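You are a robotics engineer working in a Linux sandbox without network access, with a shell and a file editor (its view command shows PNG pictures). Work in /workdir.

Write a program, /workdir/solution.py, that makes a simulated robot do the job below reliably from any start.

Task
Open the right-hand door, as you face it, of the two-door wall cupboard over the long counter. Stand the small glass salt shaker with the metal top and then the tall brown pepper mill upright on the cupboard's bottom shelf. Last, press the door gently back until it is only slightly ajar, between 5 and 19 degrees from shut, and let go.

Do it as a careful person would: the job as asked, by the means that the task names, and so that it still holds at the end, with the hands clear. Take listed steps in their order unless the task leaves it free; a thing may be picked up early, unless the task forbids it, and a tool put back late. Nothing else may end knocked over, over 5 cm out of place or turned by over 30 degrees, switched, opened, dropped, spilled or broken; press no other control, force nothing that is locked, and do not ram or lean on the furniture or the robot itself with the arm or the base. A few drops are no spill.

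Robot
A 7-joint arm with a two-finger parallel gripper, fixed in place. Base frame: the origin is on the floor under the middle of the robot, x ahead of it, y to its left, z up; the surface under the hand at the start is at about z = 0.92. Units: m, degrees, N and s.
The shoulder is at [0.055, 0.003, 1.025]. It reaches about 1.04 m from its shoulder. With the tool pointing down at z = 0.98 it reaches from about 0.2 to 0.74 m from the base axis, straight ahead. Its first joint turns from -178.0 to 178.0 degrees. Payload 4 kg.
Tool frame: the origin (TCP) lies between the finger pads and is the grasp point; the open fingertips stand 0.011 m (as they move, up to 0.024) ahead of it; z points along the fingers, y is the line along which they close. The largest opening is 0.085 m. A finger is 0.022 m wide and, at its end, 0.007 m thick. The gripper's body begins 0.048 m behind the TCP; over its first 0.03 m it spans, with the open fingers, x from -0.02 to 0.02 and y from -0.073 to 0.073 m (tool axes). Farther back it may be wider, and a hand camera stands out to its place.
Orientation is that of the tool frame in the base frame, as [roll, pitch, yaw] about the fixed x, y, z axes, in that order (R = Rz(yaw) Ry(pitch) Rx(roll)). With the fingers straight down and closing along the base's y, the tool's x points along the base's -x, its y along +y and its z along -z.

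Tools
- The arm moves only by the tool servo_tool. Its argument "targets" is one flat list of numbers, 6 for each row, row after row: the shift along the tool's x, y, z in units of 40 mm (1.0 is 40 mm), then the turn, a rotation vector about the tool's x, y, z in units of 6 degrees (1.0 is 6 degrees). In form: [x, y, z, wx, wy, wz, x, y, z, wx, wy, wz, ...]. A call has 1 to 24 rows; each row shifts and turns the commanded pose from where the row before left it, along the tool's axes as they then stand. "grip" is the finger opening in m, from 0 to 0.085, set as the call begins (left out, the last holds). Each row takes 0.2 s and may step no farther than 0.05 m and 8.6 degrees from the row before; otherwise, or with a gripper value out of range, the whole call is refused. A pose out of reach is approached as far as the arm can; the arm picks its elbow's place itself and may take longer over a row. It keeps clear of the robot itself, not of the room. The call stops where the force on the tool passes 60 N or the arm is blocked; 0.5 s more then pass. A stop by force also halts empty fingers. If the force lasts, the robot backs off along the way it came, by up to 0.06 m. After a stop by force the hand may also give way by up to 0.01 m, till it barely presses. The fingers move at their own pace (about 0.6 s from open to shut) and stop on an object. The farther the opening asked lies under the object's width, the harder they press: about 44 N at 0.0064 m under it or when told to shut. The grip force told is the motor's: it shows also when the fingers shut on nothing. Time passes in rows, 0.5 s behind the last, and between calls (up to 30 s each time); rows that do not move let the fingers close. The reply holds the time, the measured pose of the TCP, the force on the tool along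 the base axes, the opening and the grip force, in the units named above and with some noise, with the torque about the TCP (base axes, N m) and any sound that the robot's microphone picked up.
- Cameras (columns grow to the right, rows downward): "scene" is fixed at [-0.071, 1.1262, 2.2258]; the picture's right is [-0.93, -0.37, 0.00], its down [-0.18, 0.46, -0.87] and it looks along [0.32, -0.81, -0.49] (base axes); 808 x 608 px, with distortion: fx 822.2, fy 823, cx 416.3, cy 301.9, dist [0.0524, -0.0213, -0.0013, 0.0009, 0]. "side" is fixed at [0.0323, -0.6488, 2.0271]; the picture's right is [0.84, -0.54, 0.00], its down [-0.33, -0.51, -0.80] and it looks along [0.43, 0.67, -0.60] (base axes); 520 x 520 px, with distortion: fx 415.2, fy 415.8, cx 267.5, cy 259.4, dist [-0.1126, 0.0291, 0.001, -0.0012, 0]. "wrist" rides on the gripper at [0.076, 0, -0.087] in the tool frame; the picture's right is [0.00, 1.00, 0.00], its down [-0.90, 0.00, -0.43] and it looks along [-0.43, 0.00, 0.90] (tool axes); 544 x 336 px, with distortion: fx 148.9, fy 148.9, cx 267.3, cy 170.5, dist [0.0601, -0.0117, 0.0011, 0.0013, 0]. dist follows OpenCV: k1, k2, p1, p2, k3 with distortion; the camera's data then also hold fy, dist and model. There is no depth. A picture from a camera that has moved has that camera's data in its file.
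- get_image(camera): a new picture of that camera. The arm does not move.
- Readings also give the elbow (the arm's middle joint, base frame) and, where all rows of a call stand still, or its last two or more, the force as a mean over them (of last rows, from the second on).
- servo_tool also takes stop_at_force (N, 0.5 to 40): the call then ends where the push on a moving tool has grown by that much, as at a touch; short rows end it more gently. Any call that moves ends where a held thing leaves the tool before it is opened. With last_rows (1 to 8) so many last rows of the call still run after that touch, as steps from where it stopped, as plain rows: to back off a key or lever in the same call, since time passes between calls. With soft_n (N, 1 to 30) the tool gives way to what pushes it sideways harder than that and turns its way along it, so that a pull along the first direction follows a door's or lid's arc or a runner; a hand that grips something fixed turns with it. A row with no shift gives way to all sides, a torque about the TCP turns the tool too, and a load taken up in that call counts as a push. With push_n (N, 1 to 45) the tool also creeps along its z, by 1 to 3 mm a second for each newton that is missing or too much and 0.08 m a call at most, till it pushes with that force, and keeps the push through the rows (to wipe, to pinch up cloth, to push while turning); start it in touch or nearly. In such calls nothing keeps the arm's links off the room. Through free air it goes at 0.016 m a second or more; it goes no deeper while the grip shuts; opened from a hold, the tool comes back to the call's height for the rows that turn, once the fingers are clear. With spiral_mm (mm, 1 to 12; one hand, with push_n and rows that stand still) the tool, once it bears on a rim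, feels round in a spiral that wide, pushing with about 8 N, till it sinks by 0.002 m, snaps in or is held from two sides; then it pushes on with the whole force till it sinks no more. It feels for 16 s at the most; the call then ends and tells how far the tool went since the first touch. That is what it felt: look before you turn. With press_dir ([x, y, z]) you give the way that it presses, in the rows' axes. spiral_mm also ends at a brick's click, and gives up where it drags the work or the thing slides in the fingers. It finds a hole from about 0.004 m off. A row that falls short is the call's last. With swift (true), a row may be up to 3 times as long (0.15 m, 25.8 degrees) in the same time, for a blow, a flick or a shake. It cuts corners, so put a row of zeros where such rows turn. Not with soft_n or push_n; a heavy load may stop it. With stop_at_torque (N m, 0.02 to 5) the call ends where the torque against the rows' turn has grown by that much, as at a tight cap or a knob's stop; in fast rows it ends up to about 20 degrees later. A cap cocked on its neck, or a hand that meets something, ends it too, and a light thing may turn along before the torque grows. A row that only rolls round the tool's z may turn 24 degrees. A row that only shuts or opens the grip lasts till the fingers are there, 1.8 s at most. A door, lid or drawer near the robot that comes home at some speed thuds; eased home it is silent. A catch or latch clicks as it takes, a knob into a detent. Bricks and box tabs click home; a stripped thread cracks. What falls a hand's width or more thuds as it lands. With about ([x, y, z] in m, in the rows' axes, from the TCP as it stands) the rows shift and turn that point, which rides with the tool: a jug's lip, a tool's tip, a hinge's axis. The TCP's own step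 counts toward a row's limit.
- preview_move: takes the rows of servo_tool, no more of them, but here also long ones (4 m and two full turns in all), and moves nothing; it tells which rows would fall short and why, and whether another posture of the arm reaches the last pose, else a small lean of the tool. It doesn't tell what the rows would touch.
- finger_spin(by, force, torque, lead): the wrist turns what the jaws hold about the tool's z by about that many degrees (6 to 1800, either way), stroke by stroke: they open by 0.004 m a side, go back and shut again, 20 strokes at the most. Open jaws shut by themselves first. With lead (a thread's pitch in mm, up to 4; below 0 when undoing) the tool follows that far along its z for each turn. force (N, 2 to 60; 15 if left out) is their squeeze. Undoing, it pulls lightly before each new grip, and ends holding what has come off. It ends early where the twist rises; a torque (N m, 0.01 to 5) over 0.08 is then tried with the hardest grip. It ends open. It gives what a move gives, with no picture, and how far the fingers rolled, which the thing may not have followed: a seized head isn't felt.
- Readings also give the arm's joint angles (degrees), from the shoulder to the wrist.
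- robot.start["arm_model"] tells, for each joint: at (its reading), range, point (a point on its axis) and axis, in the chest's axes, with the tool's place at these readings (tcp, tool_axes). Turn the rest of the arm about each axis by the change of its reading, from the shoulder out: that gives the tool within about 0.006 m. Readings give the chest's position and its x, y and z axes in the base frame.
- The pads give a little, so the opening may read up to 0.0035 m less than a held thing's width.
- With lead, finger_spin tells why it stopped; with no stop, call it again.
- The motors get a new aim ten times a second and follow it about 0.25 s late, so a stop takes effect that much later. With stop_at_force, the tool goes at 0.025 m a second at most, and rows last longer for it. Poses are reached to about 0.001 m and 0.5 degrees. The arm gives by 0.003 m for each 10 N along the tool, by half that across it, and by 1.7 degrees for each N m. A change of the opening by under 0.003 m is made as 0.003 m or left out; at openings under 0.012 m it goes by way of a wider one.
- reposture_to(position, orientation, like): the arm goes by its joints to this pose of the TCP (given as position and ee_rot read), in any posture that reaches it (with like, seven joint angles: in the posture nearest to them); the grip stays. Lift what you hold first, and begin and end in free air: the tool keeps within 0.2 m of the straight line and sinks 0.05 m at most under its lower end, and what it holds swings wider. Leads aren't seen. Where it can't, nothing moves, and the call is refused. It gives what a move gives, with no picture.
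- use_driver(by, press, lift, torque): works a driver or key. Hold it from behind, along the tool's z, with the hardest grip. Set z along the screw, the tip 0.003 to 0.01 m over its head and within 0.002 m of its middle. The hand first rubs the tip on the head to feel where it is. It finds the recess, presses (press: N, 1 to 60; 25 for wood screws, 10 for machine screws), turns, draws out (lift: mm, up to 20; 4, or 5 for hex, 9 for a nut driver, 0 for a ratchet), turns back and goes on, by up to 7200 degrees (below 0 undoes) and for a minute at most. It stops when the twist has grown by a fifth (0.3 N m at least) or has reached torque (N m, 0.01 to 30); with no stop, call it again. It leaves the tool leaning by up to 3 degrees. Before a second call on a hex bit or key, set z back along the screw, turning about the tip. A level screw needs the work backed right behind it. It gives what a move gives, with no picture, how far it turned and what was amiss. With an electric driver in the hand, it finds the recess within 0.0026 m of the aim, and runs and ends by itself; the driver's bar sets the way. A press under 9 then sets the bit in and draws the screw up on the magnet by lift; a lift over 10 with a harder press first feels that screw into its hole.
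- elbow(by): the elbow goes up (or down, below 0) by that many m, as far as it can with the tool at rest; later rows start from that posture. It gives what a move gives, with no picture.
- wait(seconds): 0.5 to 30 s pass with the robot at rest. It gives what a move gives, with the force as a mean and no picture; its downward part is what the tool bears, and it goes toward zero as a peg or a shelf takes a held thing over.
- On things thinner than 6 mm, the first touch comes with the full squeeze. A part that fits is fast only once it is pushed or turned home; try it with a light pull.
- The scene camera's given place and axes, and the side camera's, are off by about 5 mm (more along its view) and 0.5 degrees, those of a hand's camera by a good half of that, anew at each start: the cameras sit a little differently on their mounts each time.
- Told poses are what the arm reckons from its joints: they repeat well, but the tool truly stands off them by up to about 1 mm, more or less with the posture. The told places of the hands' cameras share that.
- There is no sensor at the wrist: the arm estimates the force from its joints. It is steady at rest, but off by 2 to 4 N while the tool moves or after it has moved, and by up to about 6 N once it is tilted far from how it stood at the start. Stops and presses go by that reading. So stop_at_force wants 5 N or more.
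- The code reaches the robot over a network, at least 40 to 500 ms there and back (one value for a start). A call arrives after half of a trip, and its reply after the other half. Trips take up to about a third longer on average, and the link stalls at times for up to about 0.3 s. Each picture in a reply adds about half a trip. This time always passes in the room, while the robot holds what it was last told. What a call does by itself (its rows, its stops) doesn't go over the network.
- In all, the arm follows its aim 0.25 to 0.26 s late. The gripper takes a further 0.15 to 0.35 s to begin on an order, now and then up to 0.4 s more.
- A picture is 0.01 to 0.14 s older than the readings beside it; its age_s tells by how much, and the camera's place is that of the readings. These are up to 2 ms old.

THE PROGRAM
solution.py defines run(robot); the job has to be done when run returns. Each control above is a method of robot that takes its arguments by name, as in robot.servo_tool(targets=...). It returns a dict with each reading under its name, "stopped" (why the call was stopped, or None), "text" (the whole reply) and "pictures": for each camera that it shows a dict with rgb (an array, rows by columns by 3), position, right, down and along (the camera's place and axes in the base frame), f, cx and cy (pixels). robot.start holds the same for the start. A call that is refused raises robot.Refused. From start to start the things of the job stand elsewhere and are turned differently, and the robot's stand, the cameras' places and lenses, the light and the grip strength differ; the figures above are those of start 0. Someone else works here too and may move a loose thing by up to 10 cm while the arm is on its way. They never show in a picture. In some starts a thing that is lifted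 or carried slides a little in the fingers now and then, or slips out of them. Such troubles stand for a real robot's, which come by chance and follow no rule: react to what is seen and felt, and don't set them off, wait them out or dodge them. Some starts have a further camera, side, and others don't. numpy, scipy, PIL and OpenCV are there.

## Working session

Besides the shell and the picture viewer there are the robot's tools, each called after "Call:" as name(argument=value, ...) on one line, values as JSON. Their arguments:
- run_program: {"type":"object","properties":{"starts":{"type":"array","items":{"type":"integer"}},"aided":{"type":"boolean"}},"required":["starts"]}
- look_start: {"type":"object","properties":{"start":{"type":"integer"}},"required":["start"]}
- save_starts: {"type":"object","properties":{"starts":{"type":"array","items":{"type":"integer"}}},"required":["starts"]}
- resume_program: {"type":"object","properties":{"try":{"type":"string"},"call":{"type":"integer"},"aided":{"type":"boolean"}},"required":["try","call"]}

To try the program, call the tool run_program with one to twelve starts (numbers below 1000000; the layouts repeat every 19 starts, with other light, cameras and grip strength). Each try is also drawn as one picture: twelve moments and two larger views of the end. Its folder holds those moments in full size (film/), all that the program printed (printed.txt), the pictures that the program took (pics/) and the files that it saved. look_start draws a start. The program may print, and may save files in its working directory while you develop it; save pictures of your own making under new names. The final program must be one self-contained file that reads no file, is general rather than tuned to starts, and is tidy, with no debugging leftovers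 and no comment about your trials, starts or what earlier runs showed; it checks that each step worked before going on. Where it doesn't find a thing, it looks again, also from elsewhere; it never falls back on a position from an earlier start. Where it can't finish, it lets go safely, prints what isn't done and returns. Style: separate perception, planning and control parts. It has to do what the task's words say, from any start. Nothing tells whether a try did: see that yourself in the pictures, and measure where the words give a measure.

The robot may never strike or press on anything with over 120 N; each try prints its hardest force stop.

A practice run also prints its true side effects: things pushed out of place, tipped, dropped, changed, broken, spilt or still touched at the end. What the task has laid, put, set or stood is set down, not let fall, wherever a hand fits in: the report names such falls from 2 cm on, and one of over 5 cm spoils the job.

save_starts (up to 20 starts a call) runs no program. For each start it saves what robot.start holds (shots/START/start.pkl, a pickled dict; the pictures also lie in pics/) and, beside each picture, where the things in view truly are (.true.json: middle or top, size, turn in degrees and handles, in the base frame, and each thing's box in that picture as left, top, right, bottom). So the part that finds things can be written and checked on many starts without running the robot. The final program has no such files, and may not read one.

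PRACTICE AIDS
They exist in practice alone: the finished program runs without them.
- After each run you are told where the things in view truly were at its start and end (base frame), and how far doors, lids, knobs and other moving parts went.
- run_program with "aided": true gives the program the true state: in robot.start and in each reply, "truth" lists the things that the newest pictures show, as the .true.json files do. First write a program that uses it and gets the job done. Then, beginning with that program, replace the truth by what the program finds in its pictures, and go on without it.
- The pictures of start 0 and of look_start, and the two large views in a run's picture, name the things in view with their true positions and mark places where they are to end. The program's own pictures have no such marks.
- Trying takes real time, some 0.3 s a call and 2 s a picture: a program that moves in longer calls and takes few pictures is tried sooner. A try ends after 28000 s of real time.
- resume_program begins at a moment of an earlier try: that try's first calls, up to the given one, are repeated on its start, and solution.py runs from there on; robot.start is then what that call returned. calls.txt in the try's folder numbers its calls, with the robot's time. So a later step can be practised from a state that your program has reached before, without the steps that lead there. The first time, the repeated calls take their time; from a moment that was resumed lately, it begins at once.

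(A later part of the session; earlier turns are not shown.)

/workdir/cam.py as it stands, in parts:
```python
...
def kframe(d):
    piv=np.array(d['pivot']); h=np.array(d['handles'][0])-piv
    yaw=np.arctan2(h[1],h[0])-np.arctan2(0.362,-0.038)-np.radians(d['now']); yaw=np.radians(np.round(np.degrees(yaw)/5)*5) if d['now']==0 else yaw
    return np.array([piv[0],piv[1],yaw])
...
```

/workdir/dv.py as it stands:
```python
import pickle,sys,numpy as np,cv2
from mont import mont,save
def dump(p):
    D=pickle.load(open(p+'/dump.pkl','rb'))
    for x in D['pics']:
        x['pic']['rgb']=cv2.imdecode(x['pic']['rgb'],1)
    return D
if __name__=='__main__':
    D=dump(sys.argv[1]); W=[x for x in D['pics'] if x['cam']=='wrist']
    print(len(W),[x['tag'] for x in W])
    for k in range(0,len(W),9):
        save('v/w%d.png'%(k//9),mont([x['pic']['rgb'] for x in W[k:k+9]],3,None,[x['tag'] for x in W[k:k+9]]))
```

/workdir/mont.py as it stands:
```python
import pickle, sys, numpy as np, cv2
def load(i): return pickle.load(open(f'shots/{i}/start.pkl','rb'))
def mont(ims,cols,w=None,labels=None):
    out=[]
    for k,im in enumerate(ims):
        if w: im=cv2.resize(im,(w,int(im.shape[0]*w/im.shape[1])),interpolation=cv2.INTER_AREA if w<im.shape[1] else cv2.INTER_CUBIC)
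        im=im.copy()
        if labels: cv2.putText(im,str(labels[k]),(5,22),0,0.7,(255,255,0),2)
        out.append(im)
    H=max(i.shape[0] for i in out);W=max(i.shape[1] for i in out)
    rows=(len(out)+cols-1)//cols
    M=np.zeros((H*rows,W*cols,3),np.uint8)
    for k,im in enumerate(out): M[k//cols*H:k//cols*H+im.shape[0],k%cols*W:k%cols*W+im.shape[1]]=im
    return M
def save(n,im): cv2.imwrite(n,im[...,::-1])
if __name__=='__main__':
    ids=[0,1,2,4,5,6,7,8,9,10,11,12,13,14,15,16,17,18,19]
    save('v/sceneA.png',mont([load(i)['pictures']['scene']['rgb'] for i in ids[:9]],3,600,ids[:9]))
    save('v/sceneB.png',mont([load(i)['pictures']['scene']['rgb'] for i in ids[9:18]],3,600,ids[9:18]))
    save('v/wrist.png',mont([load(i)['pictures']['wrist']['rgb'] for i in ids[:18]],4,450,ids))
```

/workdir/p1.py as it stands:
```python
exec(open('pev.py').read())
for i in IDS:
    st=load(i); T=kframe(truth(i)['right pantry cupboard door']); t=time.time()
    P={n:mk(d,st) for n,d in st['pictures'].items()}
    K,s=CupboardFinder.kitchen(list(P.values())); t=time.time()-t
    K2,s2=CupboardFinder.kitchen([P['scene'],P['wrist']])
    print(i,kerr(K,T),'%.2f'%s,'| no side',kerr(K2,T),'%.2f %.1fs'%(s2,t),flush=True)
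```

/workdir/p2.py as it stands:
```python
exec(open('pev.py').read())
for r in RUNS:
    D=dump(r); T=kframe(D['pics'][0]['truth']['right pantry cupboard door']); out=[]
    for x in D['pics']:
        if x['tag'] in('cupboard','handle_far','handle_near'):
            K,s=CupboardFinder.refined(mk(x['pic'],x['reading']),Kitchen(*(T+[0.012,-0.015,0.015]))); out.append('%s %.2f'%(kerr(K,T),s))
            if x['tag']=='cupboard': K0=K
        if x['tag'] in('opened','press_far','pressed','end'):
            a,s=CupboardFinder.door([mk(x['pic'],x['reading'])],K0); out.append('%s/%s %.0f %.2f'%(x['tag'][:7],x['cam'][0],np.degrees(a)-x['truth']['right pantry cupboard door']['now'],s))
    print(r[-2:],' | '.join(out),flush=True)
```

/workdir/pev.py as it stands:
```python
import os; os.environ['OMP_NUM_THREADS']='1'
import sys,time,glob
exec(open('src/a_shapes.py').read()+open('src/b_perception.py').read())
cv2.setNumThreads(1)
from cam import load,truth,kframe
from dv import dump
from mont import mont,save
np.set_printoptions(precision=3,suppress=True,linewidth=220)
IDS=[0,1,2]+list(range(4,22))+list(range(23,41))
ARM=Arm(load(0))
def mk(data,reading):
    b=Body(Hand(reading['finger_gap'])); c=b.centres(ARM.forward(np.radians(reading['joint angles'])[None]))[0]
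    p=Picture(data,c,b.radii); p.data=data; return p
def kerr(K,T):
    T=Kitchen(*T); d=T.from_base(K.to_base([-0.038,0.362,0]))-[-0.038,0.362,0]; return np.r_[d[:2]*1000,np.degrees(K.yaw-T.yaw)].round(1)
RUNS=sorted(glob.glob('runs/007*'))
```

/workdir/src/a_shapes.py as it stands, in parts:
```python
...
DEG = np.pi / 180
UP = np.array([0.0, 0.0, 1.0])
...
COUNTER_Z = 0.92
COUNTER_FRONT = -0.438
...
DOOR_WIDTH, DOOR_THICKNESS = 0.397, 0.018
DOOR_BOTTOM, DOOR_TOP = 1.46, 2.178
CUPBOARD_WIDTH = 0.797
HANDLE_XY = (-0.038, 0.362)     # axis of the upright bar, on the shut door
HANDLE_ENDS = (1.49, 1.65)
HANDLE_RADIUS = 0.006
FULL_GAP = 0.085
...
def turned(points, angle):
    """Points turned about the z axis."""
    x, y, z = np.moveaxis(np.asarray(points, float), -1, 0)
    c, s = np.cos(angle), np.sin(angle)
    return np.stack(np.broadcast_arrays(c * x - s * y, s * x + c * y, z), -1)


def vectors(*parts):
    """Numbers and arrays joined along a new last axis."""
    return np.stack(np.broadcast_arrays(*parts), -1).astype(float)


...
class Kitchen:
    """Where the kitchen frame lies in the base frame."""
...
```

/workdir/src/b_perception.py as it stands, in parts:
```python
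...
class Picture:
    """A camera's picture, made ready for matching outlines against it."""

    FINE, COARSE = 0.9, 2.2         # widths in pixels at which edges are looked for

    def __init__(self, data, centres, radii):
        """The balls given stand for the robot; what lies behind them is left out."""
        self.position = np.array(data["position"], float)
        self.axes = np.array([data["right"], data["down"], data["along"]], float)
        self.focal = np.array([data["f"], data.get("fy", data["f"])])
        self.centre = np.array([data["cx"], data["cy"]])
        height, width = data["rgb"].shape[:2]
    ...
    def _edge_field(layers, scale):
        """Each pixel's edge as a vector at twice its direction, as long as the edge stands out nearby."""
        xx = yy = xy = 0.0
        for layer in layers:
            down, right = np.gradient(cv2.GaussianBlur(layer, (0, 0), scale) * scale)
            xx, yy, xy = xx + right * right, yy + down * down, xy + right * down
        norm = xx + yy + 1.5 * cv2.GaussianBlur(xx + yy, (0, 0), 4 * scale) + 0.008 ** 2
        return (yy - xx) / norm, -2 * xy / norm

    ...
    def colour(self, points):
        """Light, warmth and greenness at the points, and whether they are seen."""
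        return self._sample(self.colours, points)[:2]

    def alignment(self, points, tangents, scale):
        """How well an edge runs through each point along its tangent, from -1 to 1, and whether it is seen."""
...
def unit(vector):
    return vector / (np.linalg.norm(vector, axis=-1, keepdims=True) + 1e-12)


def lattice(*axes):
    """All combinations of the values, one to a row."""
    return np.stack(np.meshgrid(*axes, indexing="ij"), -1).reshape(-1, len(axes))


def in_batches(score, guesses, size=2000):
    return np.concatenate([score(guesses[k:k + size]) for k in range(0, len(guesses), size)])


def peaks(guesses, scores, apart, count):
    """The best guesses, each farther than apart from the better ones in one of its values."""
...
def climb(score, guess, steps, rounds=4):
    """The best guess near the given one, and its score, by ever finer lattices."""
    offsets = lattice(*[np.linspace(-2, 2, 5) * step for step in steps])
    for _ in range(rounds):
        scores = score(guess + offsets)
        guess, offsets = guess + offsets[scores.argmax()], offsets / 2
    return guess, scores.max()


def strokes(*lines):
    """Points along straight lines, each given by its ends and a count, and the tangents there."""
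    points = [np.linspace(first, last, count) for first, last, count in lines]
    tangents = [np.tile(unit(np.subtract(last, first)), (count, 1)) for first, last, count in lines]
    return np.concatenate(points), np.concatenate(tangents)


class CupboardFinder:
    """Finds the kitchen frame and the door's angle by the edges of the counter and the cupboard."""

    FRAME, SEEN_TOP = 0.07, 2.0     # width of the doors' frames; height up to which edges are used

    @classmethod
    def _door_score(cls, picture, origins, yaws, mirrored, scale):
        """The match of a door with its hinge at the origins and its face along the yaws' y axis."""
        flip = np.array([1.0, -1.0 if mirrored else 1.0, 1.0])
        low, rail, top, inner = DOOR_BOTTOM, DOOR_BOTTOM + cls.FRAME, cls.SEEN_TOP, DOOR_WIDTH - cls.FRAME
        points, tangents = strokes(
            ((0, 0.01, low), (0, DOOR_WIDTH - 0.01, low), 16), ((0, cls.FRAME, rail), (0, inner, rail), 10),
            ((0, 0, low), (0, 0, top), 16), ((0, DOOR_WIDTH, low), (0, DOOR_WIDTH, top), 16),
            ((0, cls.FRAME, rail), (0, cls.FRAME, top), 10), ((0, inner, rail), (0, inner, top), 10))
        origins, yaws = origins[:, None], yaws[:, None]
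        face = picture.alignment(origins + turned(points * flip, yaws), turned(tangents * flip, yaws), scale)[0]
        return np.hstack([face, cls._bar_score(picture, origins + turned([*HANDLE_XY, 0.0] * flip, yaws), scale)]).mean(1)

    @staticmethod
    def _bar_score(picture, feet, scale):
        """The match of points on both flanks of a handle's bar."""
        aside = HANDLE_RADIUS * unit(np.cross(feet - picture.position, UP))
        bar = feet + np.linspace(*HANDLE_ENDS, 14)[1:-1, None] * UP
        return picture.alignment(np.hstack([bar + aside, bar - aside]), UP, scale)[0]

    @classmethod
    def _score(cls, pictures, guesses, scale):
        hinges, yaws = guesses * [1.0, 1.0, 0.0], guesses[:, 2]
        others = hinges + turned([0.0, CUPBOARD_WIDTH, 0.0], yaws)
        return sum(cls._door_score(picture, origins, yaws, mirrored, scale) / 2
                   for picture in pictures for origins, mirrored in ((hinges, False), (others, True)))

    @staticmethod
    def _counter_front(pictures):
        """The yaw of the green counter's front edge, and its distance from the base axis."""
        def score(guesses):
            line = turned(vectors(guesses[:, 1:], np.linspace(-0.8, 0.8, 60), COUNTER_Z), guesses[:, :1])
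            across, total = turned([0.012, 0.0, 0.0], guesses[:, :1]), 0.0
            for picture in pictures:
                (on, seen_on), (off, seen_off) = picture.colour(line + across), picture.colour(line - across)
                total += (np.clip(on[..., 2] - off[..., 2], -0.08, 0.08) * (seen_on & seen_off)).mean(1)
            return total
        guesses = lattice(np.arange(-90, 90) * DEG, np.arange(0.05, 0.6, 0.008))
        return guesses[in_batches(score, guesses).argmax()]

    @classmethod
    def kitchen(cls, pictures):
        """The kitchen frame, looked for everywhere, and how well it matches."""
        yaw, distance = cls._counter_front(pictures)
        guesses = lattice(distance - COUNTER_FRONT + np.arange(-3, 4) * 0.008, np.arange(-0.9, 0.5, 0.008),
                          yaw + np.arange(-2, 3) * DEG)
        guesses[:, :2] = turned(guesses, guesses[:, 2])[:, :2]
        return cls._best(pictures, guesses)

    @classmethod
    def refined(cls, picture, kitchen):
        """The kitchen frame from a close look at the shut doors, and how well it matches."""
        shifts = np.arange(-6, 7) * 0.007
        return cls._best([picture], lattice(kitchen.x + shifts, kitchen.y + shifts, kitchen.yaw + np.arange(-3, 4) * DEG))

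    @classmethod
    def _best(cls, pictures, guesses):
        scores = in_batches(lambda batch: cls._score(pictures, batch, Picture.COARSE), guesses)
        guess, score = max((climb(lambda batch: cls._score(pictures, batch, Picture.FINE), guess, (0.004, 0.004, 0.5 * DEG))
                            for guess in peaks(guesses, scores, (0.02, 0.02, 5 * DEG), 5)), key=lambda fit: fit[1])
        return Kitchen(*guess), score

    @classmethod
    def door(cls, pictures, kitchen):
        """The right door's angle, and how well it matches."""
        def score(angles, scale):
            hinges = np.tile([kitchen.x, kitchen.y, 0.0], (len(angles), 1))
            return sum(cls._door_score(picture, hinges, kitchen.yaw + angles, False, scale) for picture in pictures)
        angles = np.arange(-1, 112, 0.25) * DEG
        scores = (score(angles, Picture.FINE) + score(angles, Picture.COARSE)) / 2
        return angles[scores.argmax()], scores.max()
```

View /workdir/v/a.png

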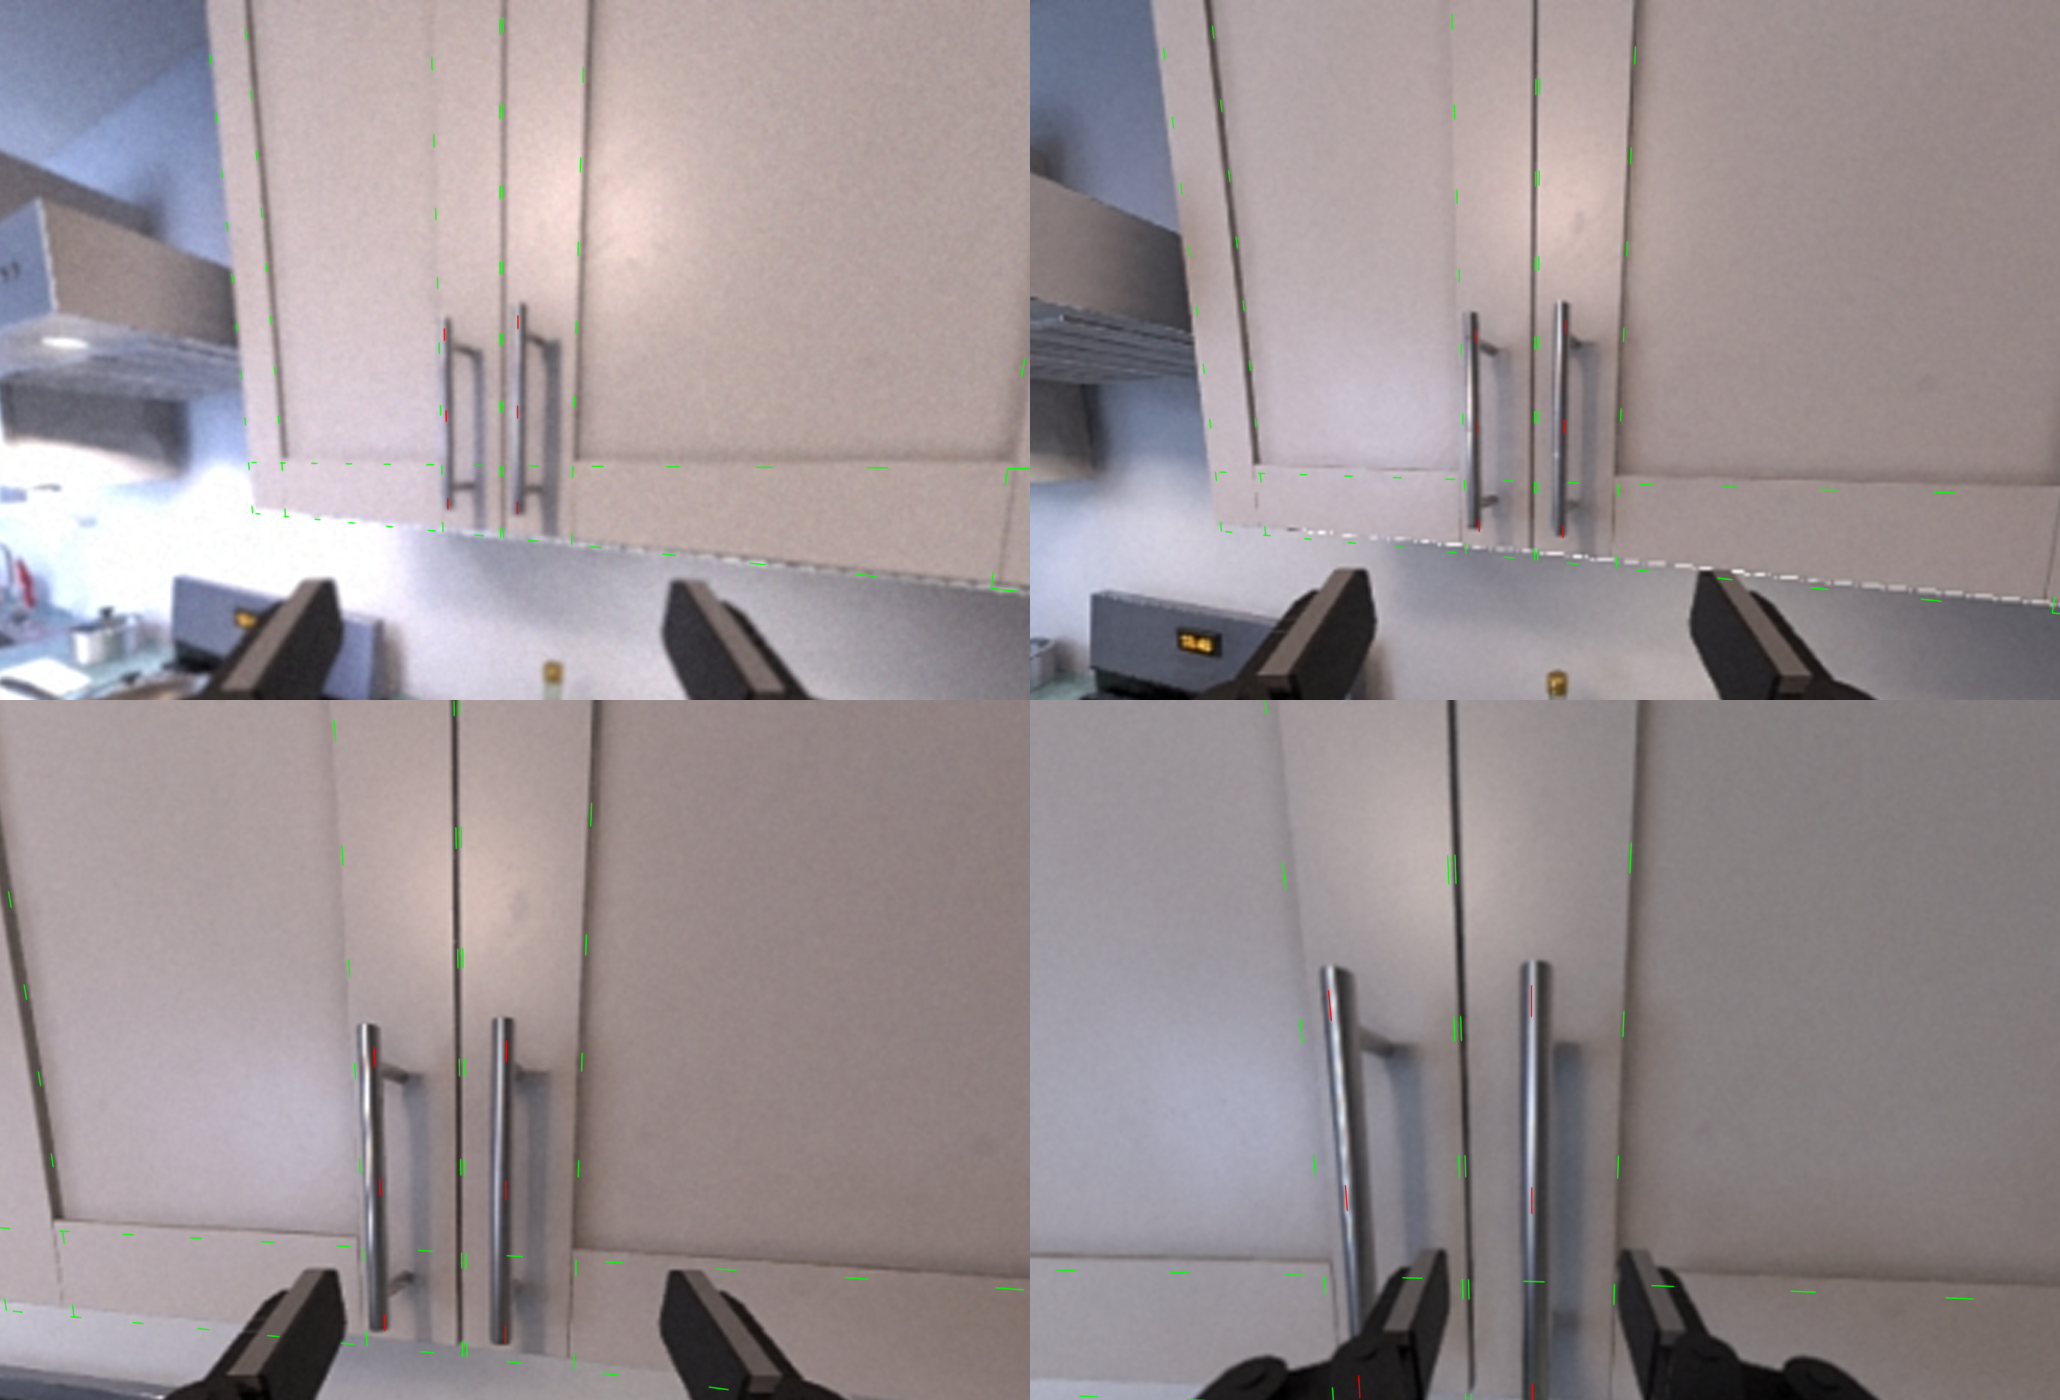

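```bash
cd /workdir && python3 - <<'E'
s=open('src/b_perception.py').read()
s=s.replace('''        norm = xx + yy + 1.5''','''        xx, yy, xy = (cv2.GaussianBlur(layer, (0, 0), 1.1 * scale) for layer in (xx, yy, xy))
        norm = xx + yy + 1.5''').replace('FINE, COARSE = 0.9, 2.2','FINE, COARSE = 0.8, 1.8')
i=s.index('class CupboardFinder')
s=s[:i]+'''class CupboardFinder:
    """Finds the kitchen frame and the door's angle by the edges of the counter and the cupboard.

    A guess is the hinge's x and y, the yaw, and a rise that makes up for the camera's error.
    """

    FRAME, SEEN_TOP = 0.071, 2.0    # width of the doors' frames; height up to which edges are used

    @classmethod
    def _door_score(cls, picture, hinges, yaws, mirrored, scale):
        """The match of a door that runs from each hinge along the y axis, turned by the yaw."""
        flip = np.array([1.0, -1.0 if mirrored else 1.0, 1.0])
        low, rail, top, inner = DOOR_BOTTOM, DOOR_BOTTOM + cls.FRAME, cls.SEEN_TOP, DOOR_WIDTH - cls.FRAME
        points, tangents = strokes(
            ((0, 0.01, low), (0, DOOR_WIDTH - 0.01, low), 16), ((0, cls.FRAME, rail), (0, inner, rail), 10),
            ((0, 0, low), (0, 0, top), 16), ((0, DOOR_WIDTH, low), (0, DOOR_WIDTH, top), 16),
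            ((0, cls.FRAME, rail), (0, cls.FRAME, top), 10), ((0, inner, rail), (0, inner, top), 10))
        hinges, yaws = hinges[:, None], yaws[:, None]
        face = picture.alignment(hinges + turned(points * flip, yaws), turned(tangents * flip, yaws), scale)[0]
        return np.hstack([face, cls._bar_score(picture, hinges + turned([*HANDLE_XY, 0.0] * flip, yaws), scale)]).mean(1)

    @staticmethod
    def _bar_score(picture, feet, scale):
        """The match of points on both flanks of a handle's bar."""
        aside = HANDLE_RADIUS * unit(np.cross(feet - picture.position, UP))
        bar = feet + np.linspace(*HANDLE_ENDS, 14)[1:-1, None] * UP
        return picture.alignment(np.hstack([bar + aside, bar - aside]), UP, scale)[0]

    @classmethod
    def _score(cls, pictures, guesses, scale):
        hinges, yaws = guesses[:, (0, 1, 3)], guesses[:, 2]
        others = hinges + turned([0.0, CUPBOARD_WIDTH, 0.0], yaws)
        return sum(cls._door_score(picture, origins, yaws, mirrored, scale) / 2
                   for picture in pictures for origins, mirrored in ((hinges, False), (others, True)))

    @staticmethod
    def _counter_fronts(pictures):
        """Lines that may be the green counter's front edge: the yaw, and the distance from the base axis."""
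        def score(guesses):
            line = turned(vectors(guesses[:, 1:], np.linspace(-0.8, 0.8, 60), COUNTER_Z), guesses[:, :1])
            across, along, total = turned([0.012, 0, 0], guesses[:, :1]), turned([0, 1, 0], guesses[:, :1]), 0.0
            for picture in pictures:
                (on, seen_on), (off, seen_off) = picture.colour(line + across), picture.colour(line - across)
                greener = np.clip((on[..., 2] - off[..., 2]) / 0.06, -1, 1) * (seen_on & seen_off)
                total += (greener * np.maximum(picture.alignment(line, along, Picture.COARSE)[0], 0)).mean(1)
            return total
        guesses = lattice(np.arange(-90, 90) * DEG, np.arange(0.05, 0.6, 0.008))
        return peaks(guesses, in_batches(score, guesses), (6 * DEG, 0.04), 4)

    @classmethod
    def kitchen(cls, pictures):
        """The kitchen frame, looked for everywhere, and how well it matches."""
        guesses = np.vstack([lattice(distance - COUNTER_FRONT + np.arange(-3, 4) * 0.008, np.arange(-0.9, 0.5, 0.008),
                                     yaw + np.arange(-2, 3) * DEG, [0.0])
                             for yaw, distance in cls._counter_fronts(pictures)])
        guesses[:, :2] = turned(guesses[:, :3], guesses[:, 2])[:, :2]
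        return cls._best(pictures, guesses, (0.004, 0.004, 0.5 * DEG, 0.0))

    @classmethod
    def refined(cls, picture, kitchen):
        """The kitchen frame from a close look at the shut doors, and how well it matches."""
        shifts = np.arange(-6, 7) * 0.008
        guesses = lattice(kitchen.x + shifts, kitchen.y + shifts, kitchen.yaw + np.arange(-2, 3) * DEG, (-0.005, 0.0, 0.005))
        return cls._best([picture], guesses, (0.003, 0.003, 0.4 * DEG, 0.002))

    @classmethod
    def _best(cls, pictures, guesses, steps):
        scores = in_batches(lambda batch: cls._score(pictures, batch, Picture.COARSE), guesses)
        guess, score = max((climb(lambda batch: cls._score(pictures, batch, Picture.FINE), guess, steps)
                            for guess in peaks(guesses, scores, (0.015, 0.015, 5 * DEG, 1.0), 5)), key=lambda fit: fit[1])
        cls.z=guess[3]
        return Kitchen(*guess[:3]), score

    @classmethod
    def door(cls, pictures, kitchen):
        """The right door's angle, and how well it matches."""
        def score(angles, scale):
            hinges = np.tile([kitchen.x, kitchen.y, 0.0], (len(angles), 1))
            return sum(cls._door_score(picture, hinges, kitchen.yaw + angles, False, scale) for picture in pictures)
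        angles = np.arange(-1, 112, 0.25) * DEG
        scores = (score(angles, Picture.FINE) + score(angles, Picture.COARSE)) / 2
        return angles[scores.argmax()], scores.max()
'''
s=s.replace('offsets = lattice(*[np.linspace(-2, 2, 5) * step for step in steps])','offsets = lattice(*[np.unique(np.arange(-2, 3) * step) for step in steps])')
open('src/b_perception.py','w').write(s)
E
sed -i "s/out.append('%s %.2f'%(kerr(K,T),s))/out.append('%s z%.0f %.2f'%(kerr(K,T),CupboardFinder.z*1000,s))/" p2.py
(python3 p1.py > o1.txt 2>&1 & python3 p2.py > o2.txt 2>&1; wait); cat o1.txt o2.txt
```

```text
0 [16.2 -0.1  0.1] 0.78 | no side [16.4  0.3  0.2] 0.41 2.7s
1 [-1.8 -2.6  0.1] 0.51 | no side [  7.9 -14.   -0.1] 0.31 2.8s
2 [-4.3 -2.7 -0.5] 0.52 | no side [-19.5  14.    0. ] 0.32 2.6s
4 [-6.   7.8  0.3] 0.57 | no side [  3.6 -13.3  -0.2] 0.36 2.7s
5 [-1.4  6.7  0.4] 0.56 | no side [  73.3 -769.8    7.9] 0.34 2.7s
6 [-5.7 -1.6  0.2] 0.57 | no side [ 18.8 -33.1   0.2] 0.30 2.6s
7 [ 1.2 -1.1  0.1] 0.68 | no side [ 2.6 -0.3  0.5] 0.39 2.7s
8 [ -8.  -10.9  -0.3] 0.58 | no side [ -5.8 -14.5  -0.2] 0.36 2.7s
9 [ 8.4 19.6 -0.6] 0.59 | no side [ 9.2 20.4  0.1] 0.39 2.5s
10 [3.4 2.8 0.2] 0.54 | no side [10.7 -1.1  0.1] 0.33 2.7s
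11 [ 8.2 -9.1  0.1] 0.63 | no side [ 8.  -9.5  0. ] 0.40 2.6s
12 [ 1.9 -6.  -0.1] 0.57 | no side [-4.4 -2.8 -0.8] 0.36 2.9s
13 [-1.  -3.1 -0.2] 0.55 | no side [ 2.4  5.4 -0.4] 0.29 2.8s
14 [18.  18.4  1.1] 0.62 | no side [ 33.2 -12.8   1.1] 0.34 2.7s
15 [ 5. -1.  0.] 0.66 | no side [ 6.9 -3.  -0.1] 0.36 3.0s
16 [12.1 -2.5  0.1] 0.54 | no side [  -0.4 -299.5   29.1] 0.19 2.8s
17 [ 1.1 -8.  -0.3] 0.60 | no side [ 0.4 -9.8 -0.4] 0.36 2.6s
18 [ 6.1 14.4  0.5] 0.58 | no side [ 7.2 11.1  0.5] 0.29 2.8s
19 [-8.  -3.9 -0.5] 0.52 | no side [4.4 5.  0.2] 0.35 2.7s
20 [0.2 2.4 0.1] 0.68 | no side [ 4.3 -0.4 -0.1] 0.35 2.7s
21 [ 10.9 -13.5  -0.1] 0.66 | no side [ 11.7 -19.7  -0.8] 0.33 2.7s
23 [-0.5 -5.8 -0.1] 0.58 | no side [  42.8 -451.3    1.4] 0.23 2.8s
24 [ 3.1 -6.   0.1] 0.65 | no side [ -3.1 -14.3  -0.4] 0.34 2.7s
25 [1.3 6.9 0.2] 0.60 | no side [0.3 9.9 0.2] 0.33 2.7s
26 [-6.5 -8.3 -0.3] 0.64 | no side [-3.5 -4.   0. ] 0.36 2.7s
27 [-1.9  1.   0.1] 0.51 | no side [-2.2 -2.2  0.7] 0.32 2.7s
28 [ -9.4 -11.1   0.4] 0.49 | no side [ 10.1 -10.3   0.4] 0.40 2.8s
29 [  4.7 -11.4  -0.2] 0.59 | no side [  4.6 -11.5   0.1] 0.37 2.8s
30 [ 13.6 -14.8   1.3] 0.55 | no side [-2.5 -0.3 -0.3] 0.41 2.7s
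31 [-1.   6.3  0.3] 0.68 | no side [-4.2  6.6  1.2] 0.36 2.8s
32 [5.8 5.8 0.2] 0.64 | no side [17.3 32.6  0. ] 0.28 2.7s
33 [ 1.8 -3.9 -0.1] 0.59 | no side [-10.8 -18.2  -0.5] 0.36 2.8s
34 [ 14.2 -18.2  -0.5] 0.62 | no side [ 14.2 -19.2  -0.5] 0.38 2.6s
35 [-3.8  8.4  0.1] 0.70 | no side [-1.8  3.4  0.1] 0.37 2.3s
36 [-1.6 -3.5 -0.1] 0.67 | no side [-2.2 -3.4 -0.3] 0.38 2.4s
37 [ 6.5 26.9  0.9] 0.46 | no side [ 23.6 -25.3   0.4] 0.27 2.4s
38 [4.6 1.5 0.1] 0.70 | no side [ 182.9 -299.2   23.1] 0.42 2.5s
39 [-4.9 -2.5  0.1] 0.69 | no side [-5.1 -2.7  0.2] 0.36 2.4s
40 [-2.8 -8.9 -0.2] 0.53 | no side [  2.7 -13.4  -0.2] 0.35 2.7s
39 [ 4.2  2.9 -0.6] z4 0.38 | [ 5.7 -0.4 -0.1] z4 0.31 | [ 6.9 -0.2  0.1] z3 0.25 | opened/w 1 0.29 | opened/s -2 0.20
40 [ 7.9  5.7 -0.6] z-3 0.38 | [ 6.4  3.3 -0.1] z-4 0.30 | [9.4 3.9 0.3] z-6 0.25 | opened/w 0 0.30 | opened/s 5 0.27
42 [-1.5  3.3 -0.6] z-3 0.35 | [-1.8  1.2 -0.3] z-1 0.32 | [ 0.3  1.8 -0.1] z-2 0.25 | opened/w -75 0.28 | opened/s -67 0.22 | press_f/w 0 0.18 | pressed/w -1 0.24 | end/w -1 0.31 | end/s 4 0.20
43 [-0.3 -4.6  0.3] z4 0.34 | [-2.5 -1.6 -0.3] z3 0.29 | [-0.8 -0.9 -0.1] z2 0.24 | opened/w -1 0.28 | opened/s 1 0.20
44 [ 0.7  0.5 -0.3] z-3 0.35 | [ 1.3 -1.6 -0. ] z0 0.31 | [ 6.2 -0.8  0.5] z-3 0.26 | opened/w 1 0.31 | opened/s -2 0.18
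45 [-5.9 -6.   0.2] z1 0.36 | [-8.  -2.7 -0.1] z-0 0.31 | [5.2 0.6 1.5] z1 0.26 | opened/w -0 0.22 | opened/s 0 0.29
46 [-1.8 -2.6  0.3] z-0 0.34 | [ 0.7 -0.1  0.5] z-0 0.32 | [2.2 0.2 0.6] z-1 0.27 | opened/w -0 0.31 | opened/s -2 0.33 | press_f/w 0 0.33 | pressed/w 0 0.18 | end/w 1 0.28 | end/s 1 0.26
47 [-0.3  1.   0.1] z0 0.37 | [2.6 3.4 0.3] z1 0.34 | [1.9 2.3 0.3] z1 0.29 | opened/w -79 0.26 | opened/s -1 0.40 | press_f/w -0 0.29 | pressed/w 0 0.35 | end/w 0 0.38 | end/s -0 0.32
48 [-0.9  0.1  0.7] z5 0.35 | [0.8 3.3 0.5] z6 0.28 | [-0.5  2.2  0.4] z5 0.25 | opened/w -2 0.25 | opened/s 1 0.27
49 [5.8 0.9 1.2] z1 0.37 | [3.2 7.7 0.3] z0 0.35 | [3.9 6.7 0.4] z0 0.28 | opened/w -98 0.27 | opened/s -2 0.37 | press_f/w -29 0.22 | pressed/w 4 0.21 | end/w 2 0.26 | end/s -3 0.30
50 [-0.2  4.2 -0.3] z0 0.37 | [0.7 1.3 0.1] z-2 0.32 | [3.8 0.7 0.5] z-2 0.25 | opened/w 1 0.31 | opened/s 3 0.23
51 [ 1.3  4.1 -0.1] z2 0.35 | [ 1.1  4.1 -0.1] z2 0.33 | [3.6 4.1 0.3] z0 0.28 | opened/w -90 0.22 | opened/s 2 0.17 | press_f/w 1 0.34 | pressed/w 0 0.36 | end/w 0 0.38 | end/s 1 0.23
```

```bash
cd /workdir && cat > p4.py <<'E'
exec(open('pev.py').read())
from cam import line
ims=[]
for i in (0,5,8,15):
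    st=load(i); c=st['pictures']['wrist']; s=4
    R=Rotation.from_euler('xyz',st['ee_rot'],degrees=True).as_matrix(); p=np.array(st['position']); print((c['position']-p)@R,c['cx'],c['cy'])
    im=cv2.resize((255*(c['rgb']/255.)**0.5).astype(np.uint8),None,fx=s,fy=s,interpolation=cv2.INTER_CUBIC)
    f=lambda x:p+R@np.array(x)
    h=st['finger_gap']/2
    for sd in (1,-1):
        for a,b in [((.011,h,-.026),(.011,h,.011)),((.011,h+.007,-.026),(.011,h+.007,.011)),((.011,h,.011),(.011,h+.007,.011)),((.011,h,.011),(-.011,h,.011)),((-.011,h,.011),(-.011,h,-.026)),((.011,h,-.026),(-.011,h,-.026))]:
            line(im,c,f(np.array(a)*[1,sd,1]),f(np.array(b)*[1,sd,1]),s=s)
    ims.append(im[680:1344,560:1600])
save('v/a.png',mont(ims,2))
E
python3 p4.py
```

```text
[ 0.076  0.001 -0.087] 267.3 170.5
[ 0.076 -0.001 -0.087] 267.3 170.5
[ 0.077 -0.001 -0.086] 267.3 170.5
[ 0.077 -0.001 -0.086] 267.3 170.5
```

View /workdir/v/a.png

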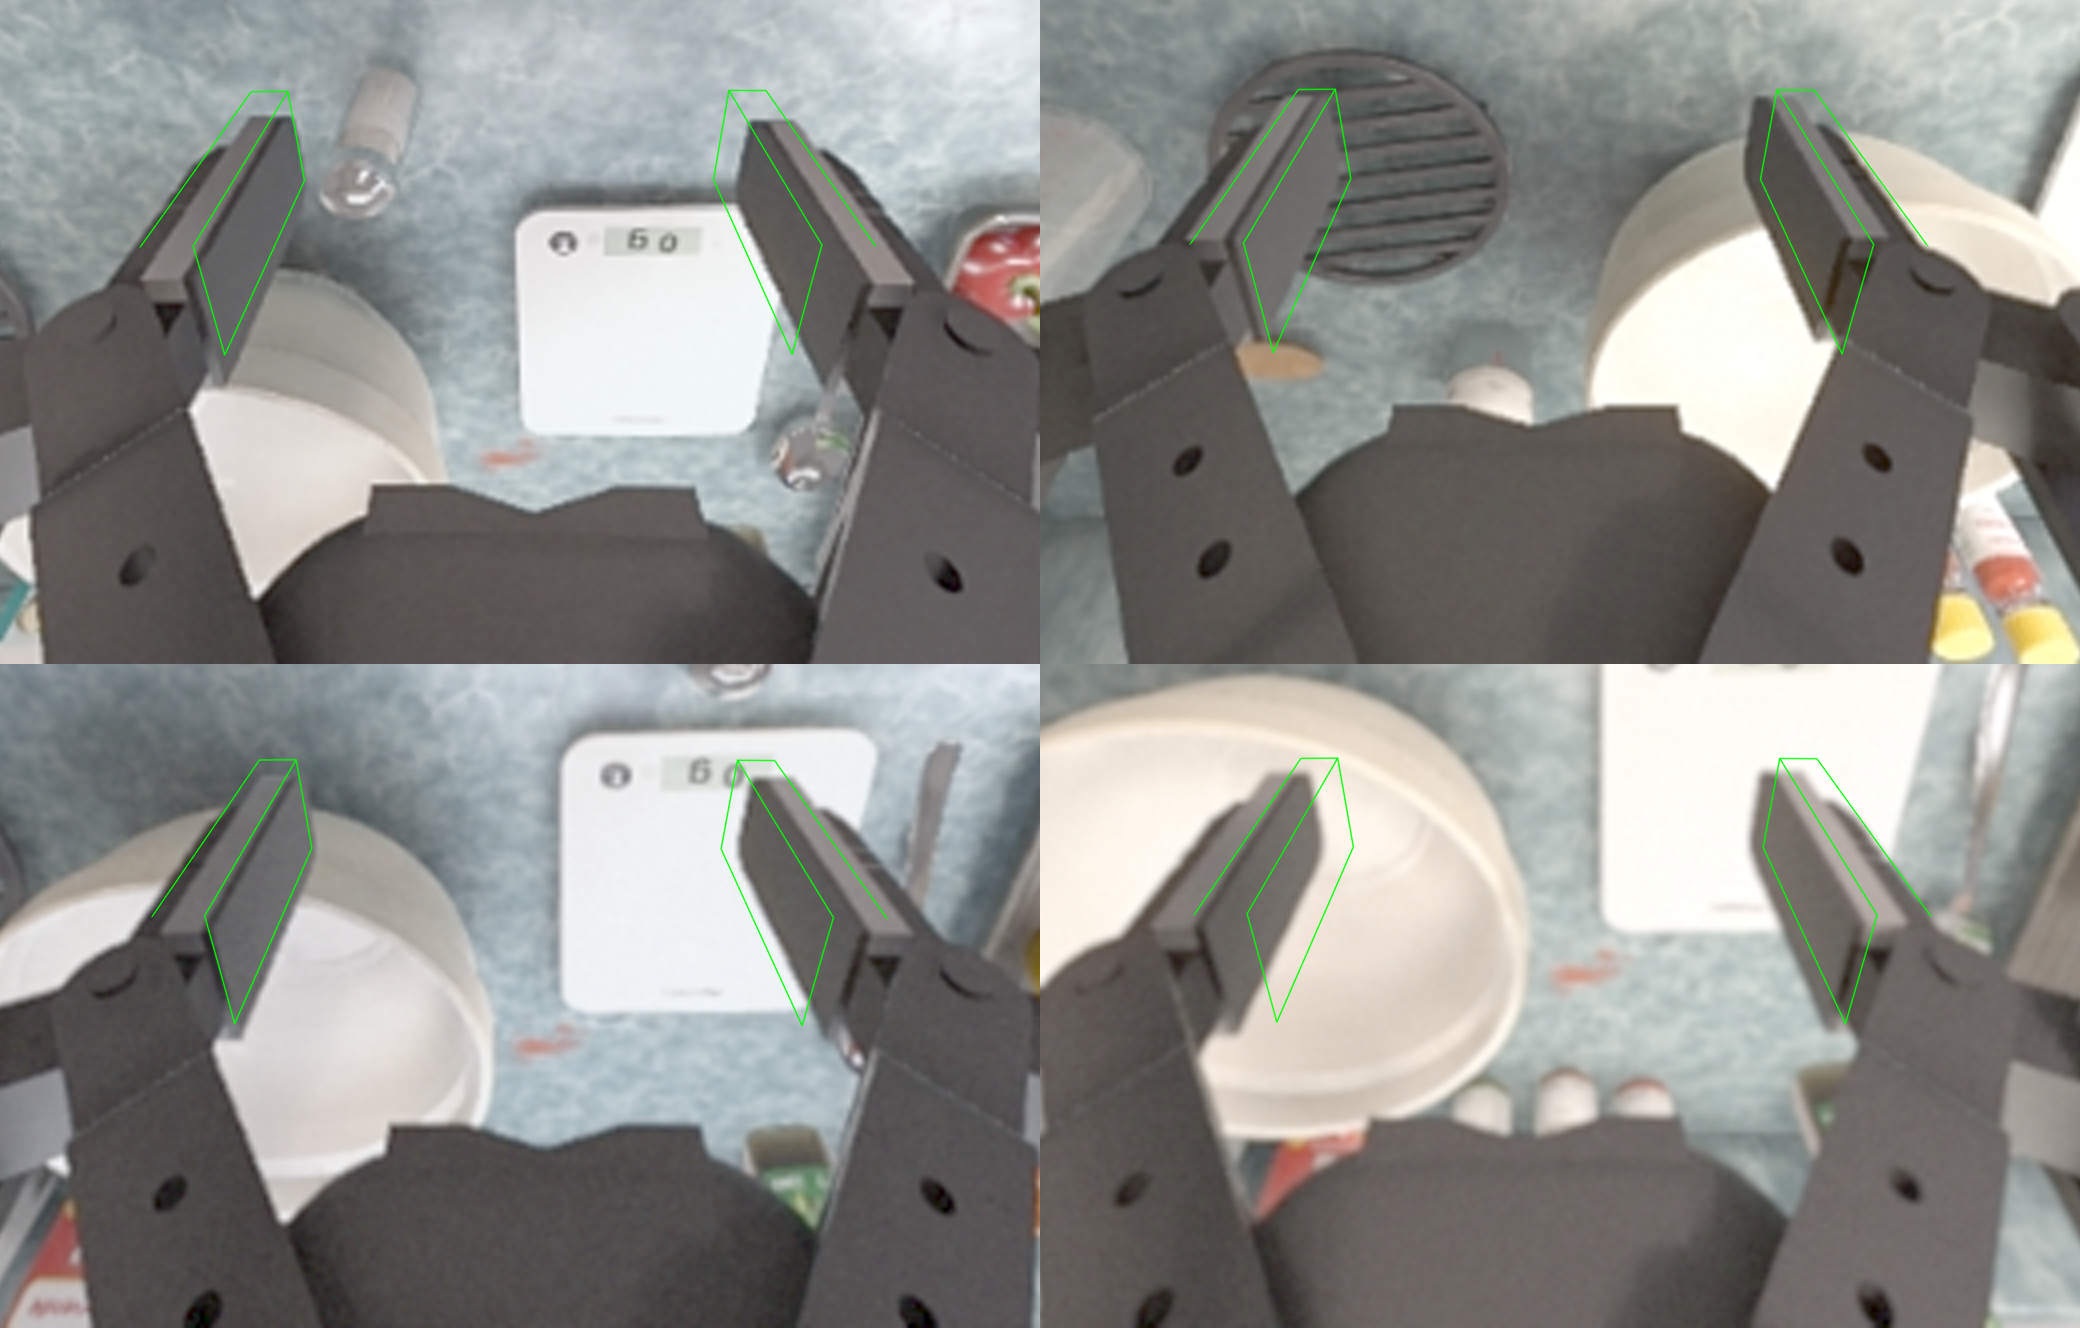

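```bash
cd /workdir && cat >> src/b_perception.py <<'E'


def mount_error(picture, tcp, tool):
    """How far the hand's camera sits from its told place, in the tool frame, by the open finger pads."""
    y, out, tip, root = FULL_GAP / 2, FULL_GAP / 2 + 0.007, TIP, ROOT
    points, tangents = strokes(
        ((0.011, y + 0.001, tip), (0.011, out - 0.001, tip), 8), ((0.009, y, tip), (-0.009, y, tip), 10),
        ((-0.011, y, tip - 0.002), (-0.011, y, root + 0.004), 12), ((0.011, out, tip - 0.001), (0.011, out, tip - 0.009), 6),
        ((0.011, y+0.0005, tip - 0.003), (0.011, y+0.0005, root + 0.002), 6), ((0.011, y + 0.002, root), (0.011, out - 0.001, root), 4))
    points, tangents = (np.vstack([values, values * [1, -1, 1]]) for values in (points, tangents))

    def score(errors, scale=Picture.FINE):
        return picture.alignment(tcp + (points - errors[:, None]) @ tool.T, tangents @ tool.T, scale)[0].mean(1)
    guesses = lattice(*[np.arange(-8, 9) * 0.0015] * 3)
    return climb(score, guesses[score(guesses, Picture.COARSE).argmax()], (0.001,) * 3)
TIP,ROOT=0.011,-0.0265
E
cat >> pev.py <<'E'
def tool_of(r): return np.array(r['position']),Rotation.from_euler('xyz',r['ee_rot'],degrees=True).as_matrix()
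def bare(data): return Picture(data,np.array([[9.,9,9]]),np.array([0.01]))
E
cat > p5.py <<'E'
exec(open('pev.py').read())
E=[]
for i in IDS:
    st=load(i); e,s=mount_error(bare(st['pictures']['wrist']),*tool_of(st)); E.append(np.r_[e*1000,s])
E=np.array(E); print(np.median(E,0),E.mean(0),E.std(0),E.min(0),E.max(0))
for r in RUNS:
    D=dump(r); T=kframe(D['pics'][0]['truth']['right pantry cupboard door']); out=[]; es=[]
    for x in D['pics']:
        if x['cam']=='wrist' and x['reading']['finger_gap']>0.084 and x['tag'].split()[0] in('start','cupboard','handle_far','survey'):
            e,s=mount_error(bare(x['pic']),*tool_of(x['reading'])); es.append(e); out.append('%s%.2f'%((e*1000).round(1),s))
    print(r[-2:],*out); out=[]; e=np.median(es,0)
    for x in D['pics']:
        if x['tag'] in('cupboard','handle_far','handle_near'):
            d=dict(x['pic']); d['position']=d['position']+tool_of(x['reading'])[1]@e
            K,s=CupboardFinder.refined(mk(d,x['reading']),Kitchen(*(T+[0.012,-0.015,0.015]))); out.append('%s z%.0f %.2f'%(kerr(K,T),CupboardFinder.z*1000,s))
    print('     ',' | '.join(out),flush=True)
E
python3 p5.py
```

```text
[0.125 0.    1.625 0.405] [-0.253  0.272  1.744  0.394] [2.047 2.009 2.583 0.048] [-5.75  -4.25  -5.     0.262] [4.625 4.625 7.    0.464]
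39 [-1.8  1.  -2.9]0.29 [-1.6 -1.1 -3.6]0.41 [-1.1 -1.  -3.4]0.45 [-2.6 -1.5 -3.8]0.40
      [ 1.8  4.  -0.6] z1 0.38 | [ 2.7  0.7 -0.1] z2 0.31 | [4.9 0.9 0.2] z0 0.24
40 [ 4.6  1.9 -4. ]0.41 [ 4.8  2.5 -3.9]0.39 [ 4.1  2.8 -4. ]0.40 [ 3.1  2.8 -4.6]0.38 [ 3.8  3.6 -4. ]0.33
      [ 2.7  2.9 -0.6] z-0 0.38 | [ 3.  -0.  -0.1] z0 0.30 | [6.2 0.9 0.2] z-2 0.25
42 [0.5 2.1 5.6]0.46 [0.  1.4 4.8]0.40 [0.1 1.2 5.2]0.43 [-1.4  0.6  4.4]0.38 [-1.4  1.2  3.6]0.37
      [ 3.1  1.8 -0.7] z-2 0.35 | [ 2.8  0.8 -0.3] z0 0.32 | [ 5.8  1.8 -0. ] z-1 0.25
43 [-4.   1.4  4.1]0.32 [-3.4 -0.9  4. ]0.39 [-3.3 -1.1  4. ]0.43 [-2.5 -0.2  3.1]0.38
      [ 3.5 -1.8  0.3] z2 0.34 | [ 2.1  0.4 -0.3] z2 0.29 | [ 3.8  1.1 -0.1] z1 0.25
44 [ 1.6 -1.6  2.4]0.41 [ 1.5 -2.6  1.9]0.36 [ 1.1 -2.6  2. ]0.43 [ 0.2 -3.   0.9]0.28 [-0.6 -2.   1. ]0.34
      [ 2.   3.2 -0.3] z-1 0.35 | [ 2.4  1.4 -0. ] z2 0.31 | [7.  1.8 0.4] z-1 0.26
45 [-3.  -2.6  9.2]0.42 [-1.9 -0.2  9. ]0.40 [-2.8 -0.4  9.4]0.44 [-3.   0.   7.5]0.39 [-2.4 -0.5  7.9]0.36
      [ 2.5 -2.3  0.3] z1 0.36 | [ 0.2  1.1 -0.2] z2 0.32 | [2.4 1.7 0.1] z2 0.27
46 [-1.4  0.5  4.8]0.41 [-1.2 -1.2  5.1]0.37 [-0.6 -1.4  4.9]0.42 [-1.2 -1.5  3.5]0.37 [-1.1 -1.6  4.8]0.38
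      [1.7 1.2 0.3] z0 0.34 | [5.  2.5 0.5] z0 0.32 | [6.8 2.8 0.7] z-0 0.27
47 [-1.1  1.4  3.9]0.37 [-1.6  0.   3.1]0.41 [-1.2  0.6  2.6]0.43 [-2.4  1.   1.2]0.34 [-3.   1.1  1.1]0.36
      [2.6 0.9 0.1] z-0 0.37 | [5.8 3.  0.3] z1 0.34 | [6.9 2.5 0.5] z0 0.29
48 [-6.1 -0.8  0.4]0.40 [-4.8  1.4  1.1]0.43 [-4.6  1.   1.9]0.45 [-5.4  1.4  0.2]0.41
      [ 1.5 -0.3  0.8] z0 0.35 | [4.1 2.8 0.7] z0 0.28 | [1.7 1.5 0.4] z1 0.25
49 [ 2.3  2.6 -1.4]0.42 [ 2.8  4.4 -0.9]0.37 [ 2.5  4.6 -1.1]0.42 [ 1.9  4.2 -2.5]0.40 [ 2.8  4.6 -3.5]0.34
      [ 3.2 -3.2  1.2] z2 0.37 | [1.8 3.  0.3] z2 0.35 | [5.8 2.7 0.8] z0 0.29
50 [1.5 1.5 3.6]0.38 [ 0.9 -0.2  3.1]0.38 [ 1.5 -0.4  3.4]0.43 [ 1.1 -0.2  3.4]0.41
      [ 2.8  4.6 -0.3] z3 0.37 | [2.9 1.7 0.1] z1 0.32 | [7.  1.4 0.5] z-0 0.25
51 [-1.5  0.6  0.8]0.42 [-1.   2.8  0.1]0.40 [-0.8  2.1  0.9]0.43 [-2.4  2.4  1.1]0.35 [-1.8  2.5 -0.8]0.41
      [ 3.1  2.  -0. ] z0 0.35 | [ 3.   1.9 -0. ] z1 0.34 | [5.6 2.2 0.3] z-0 0.28
```

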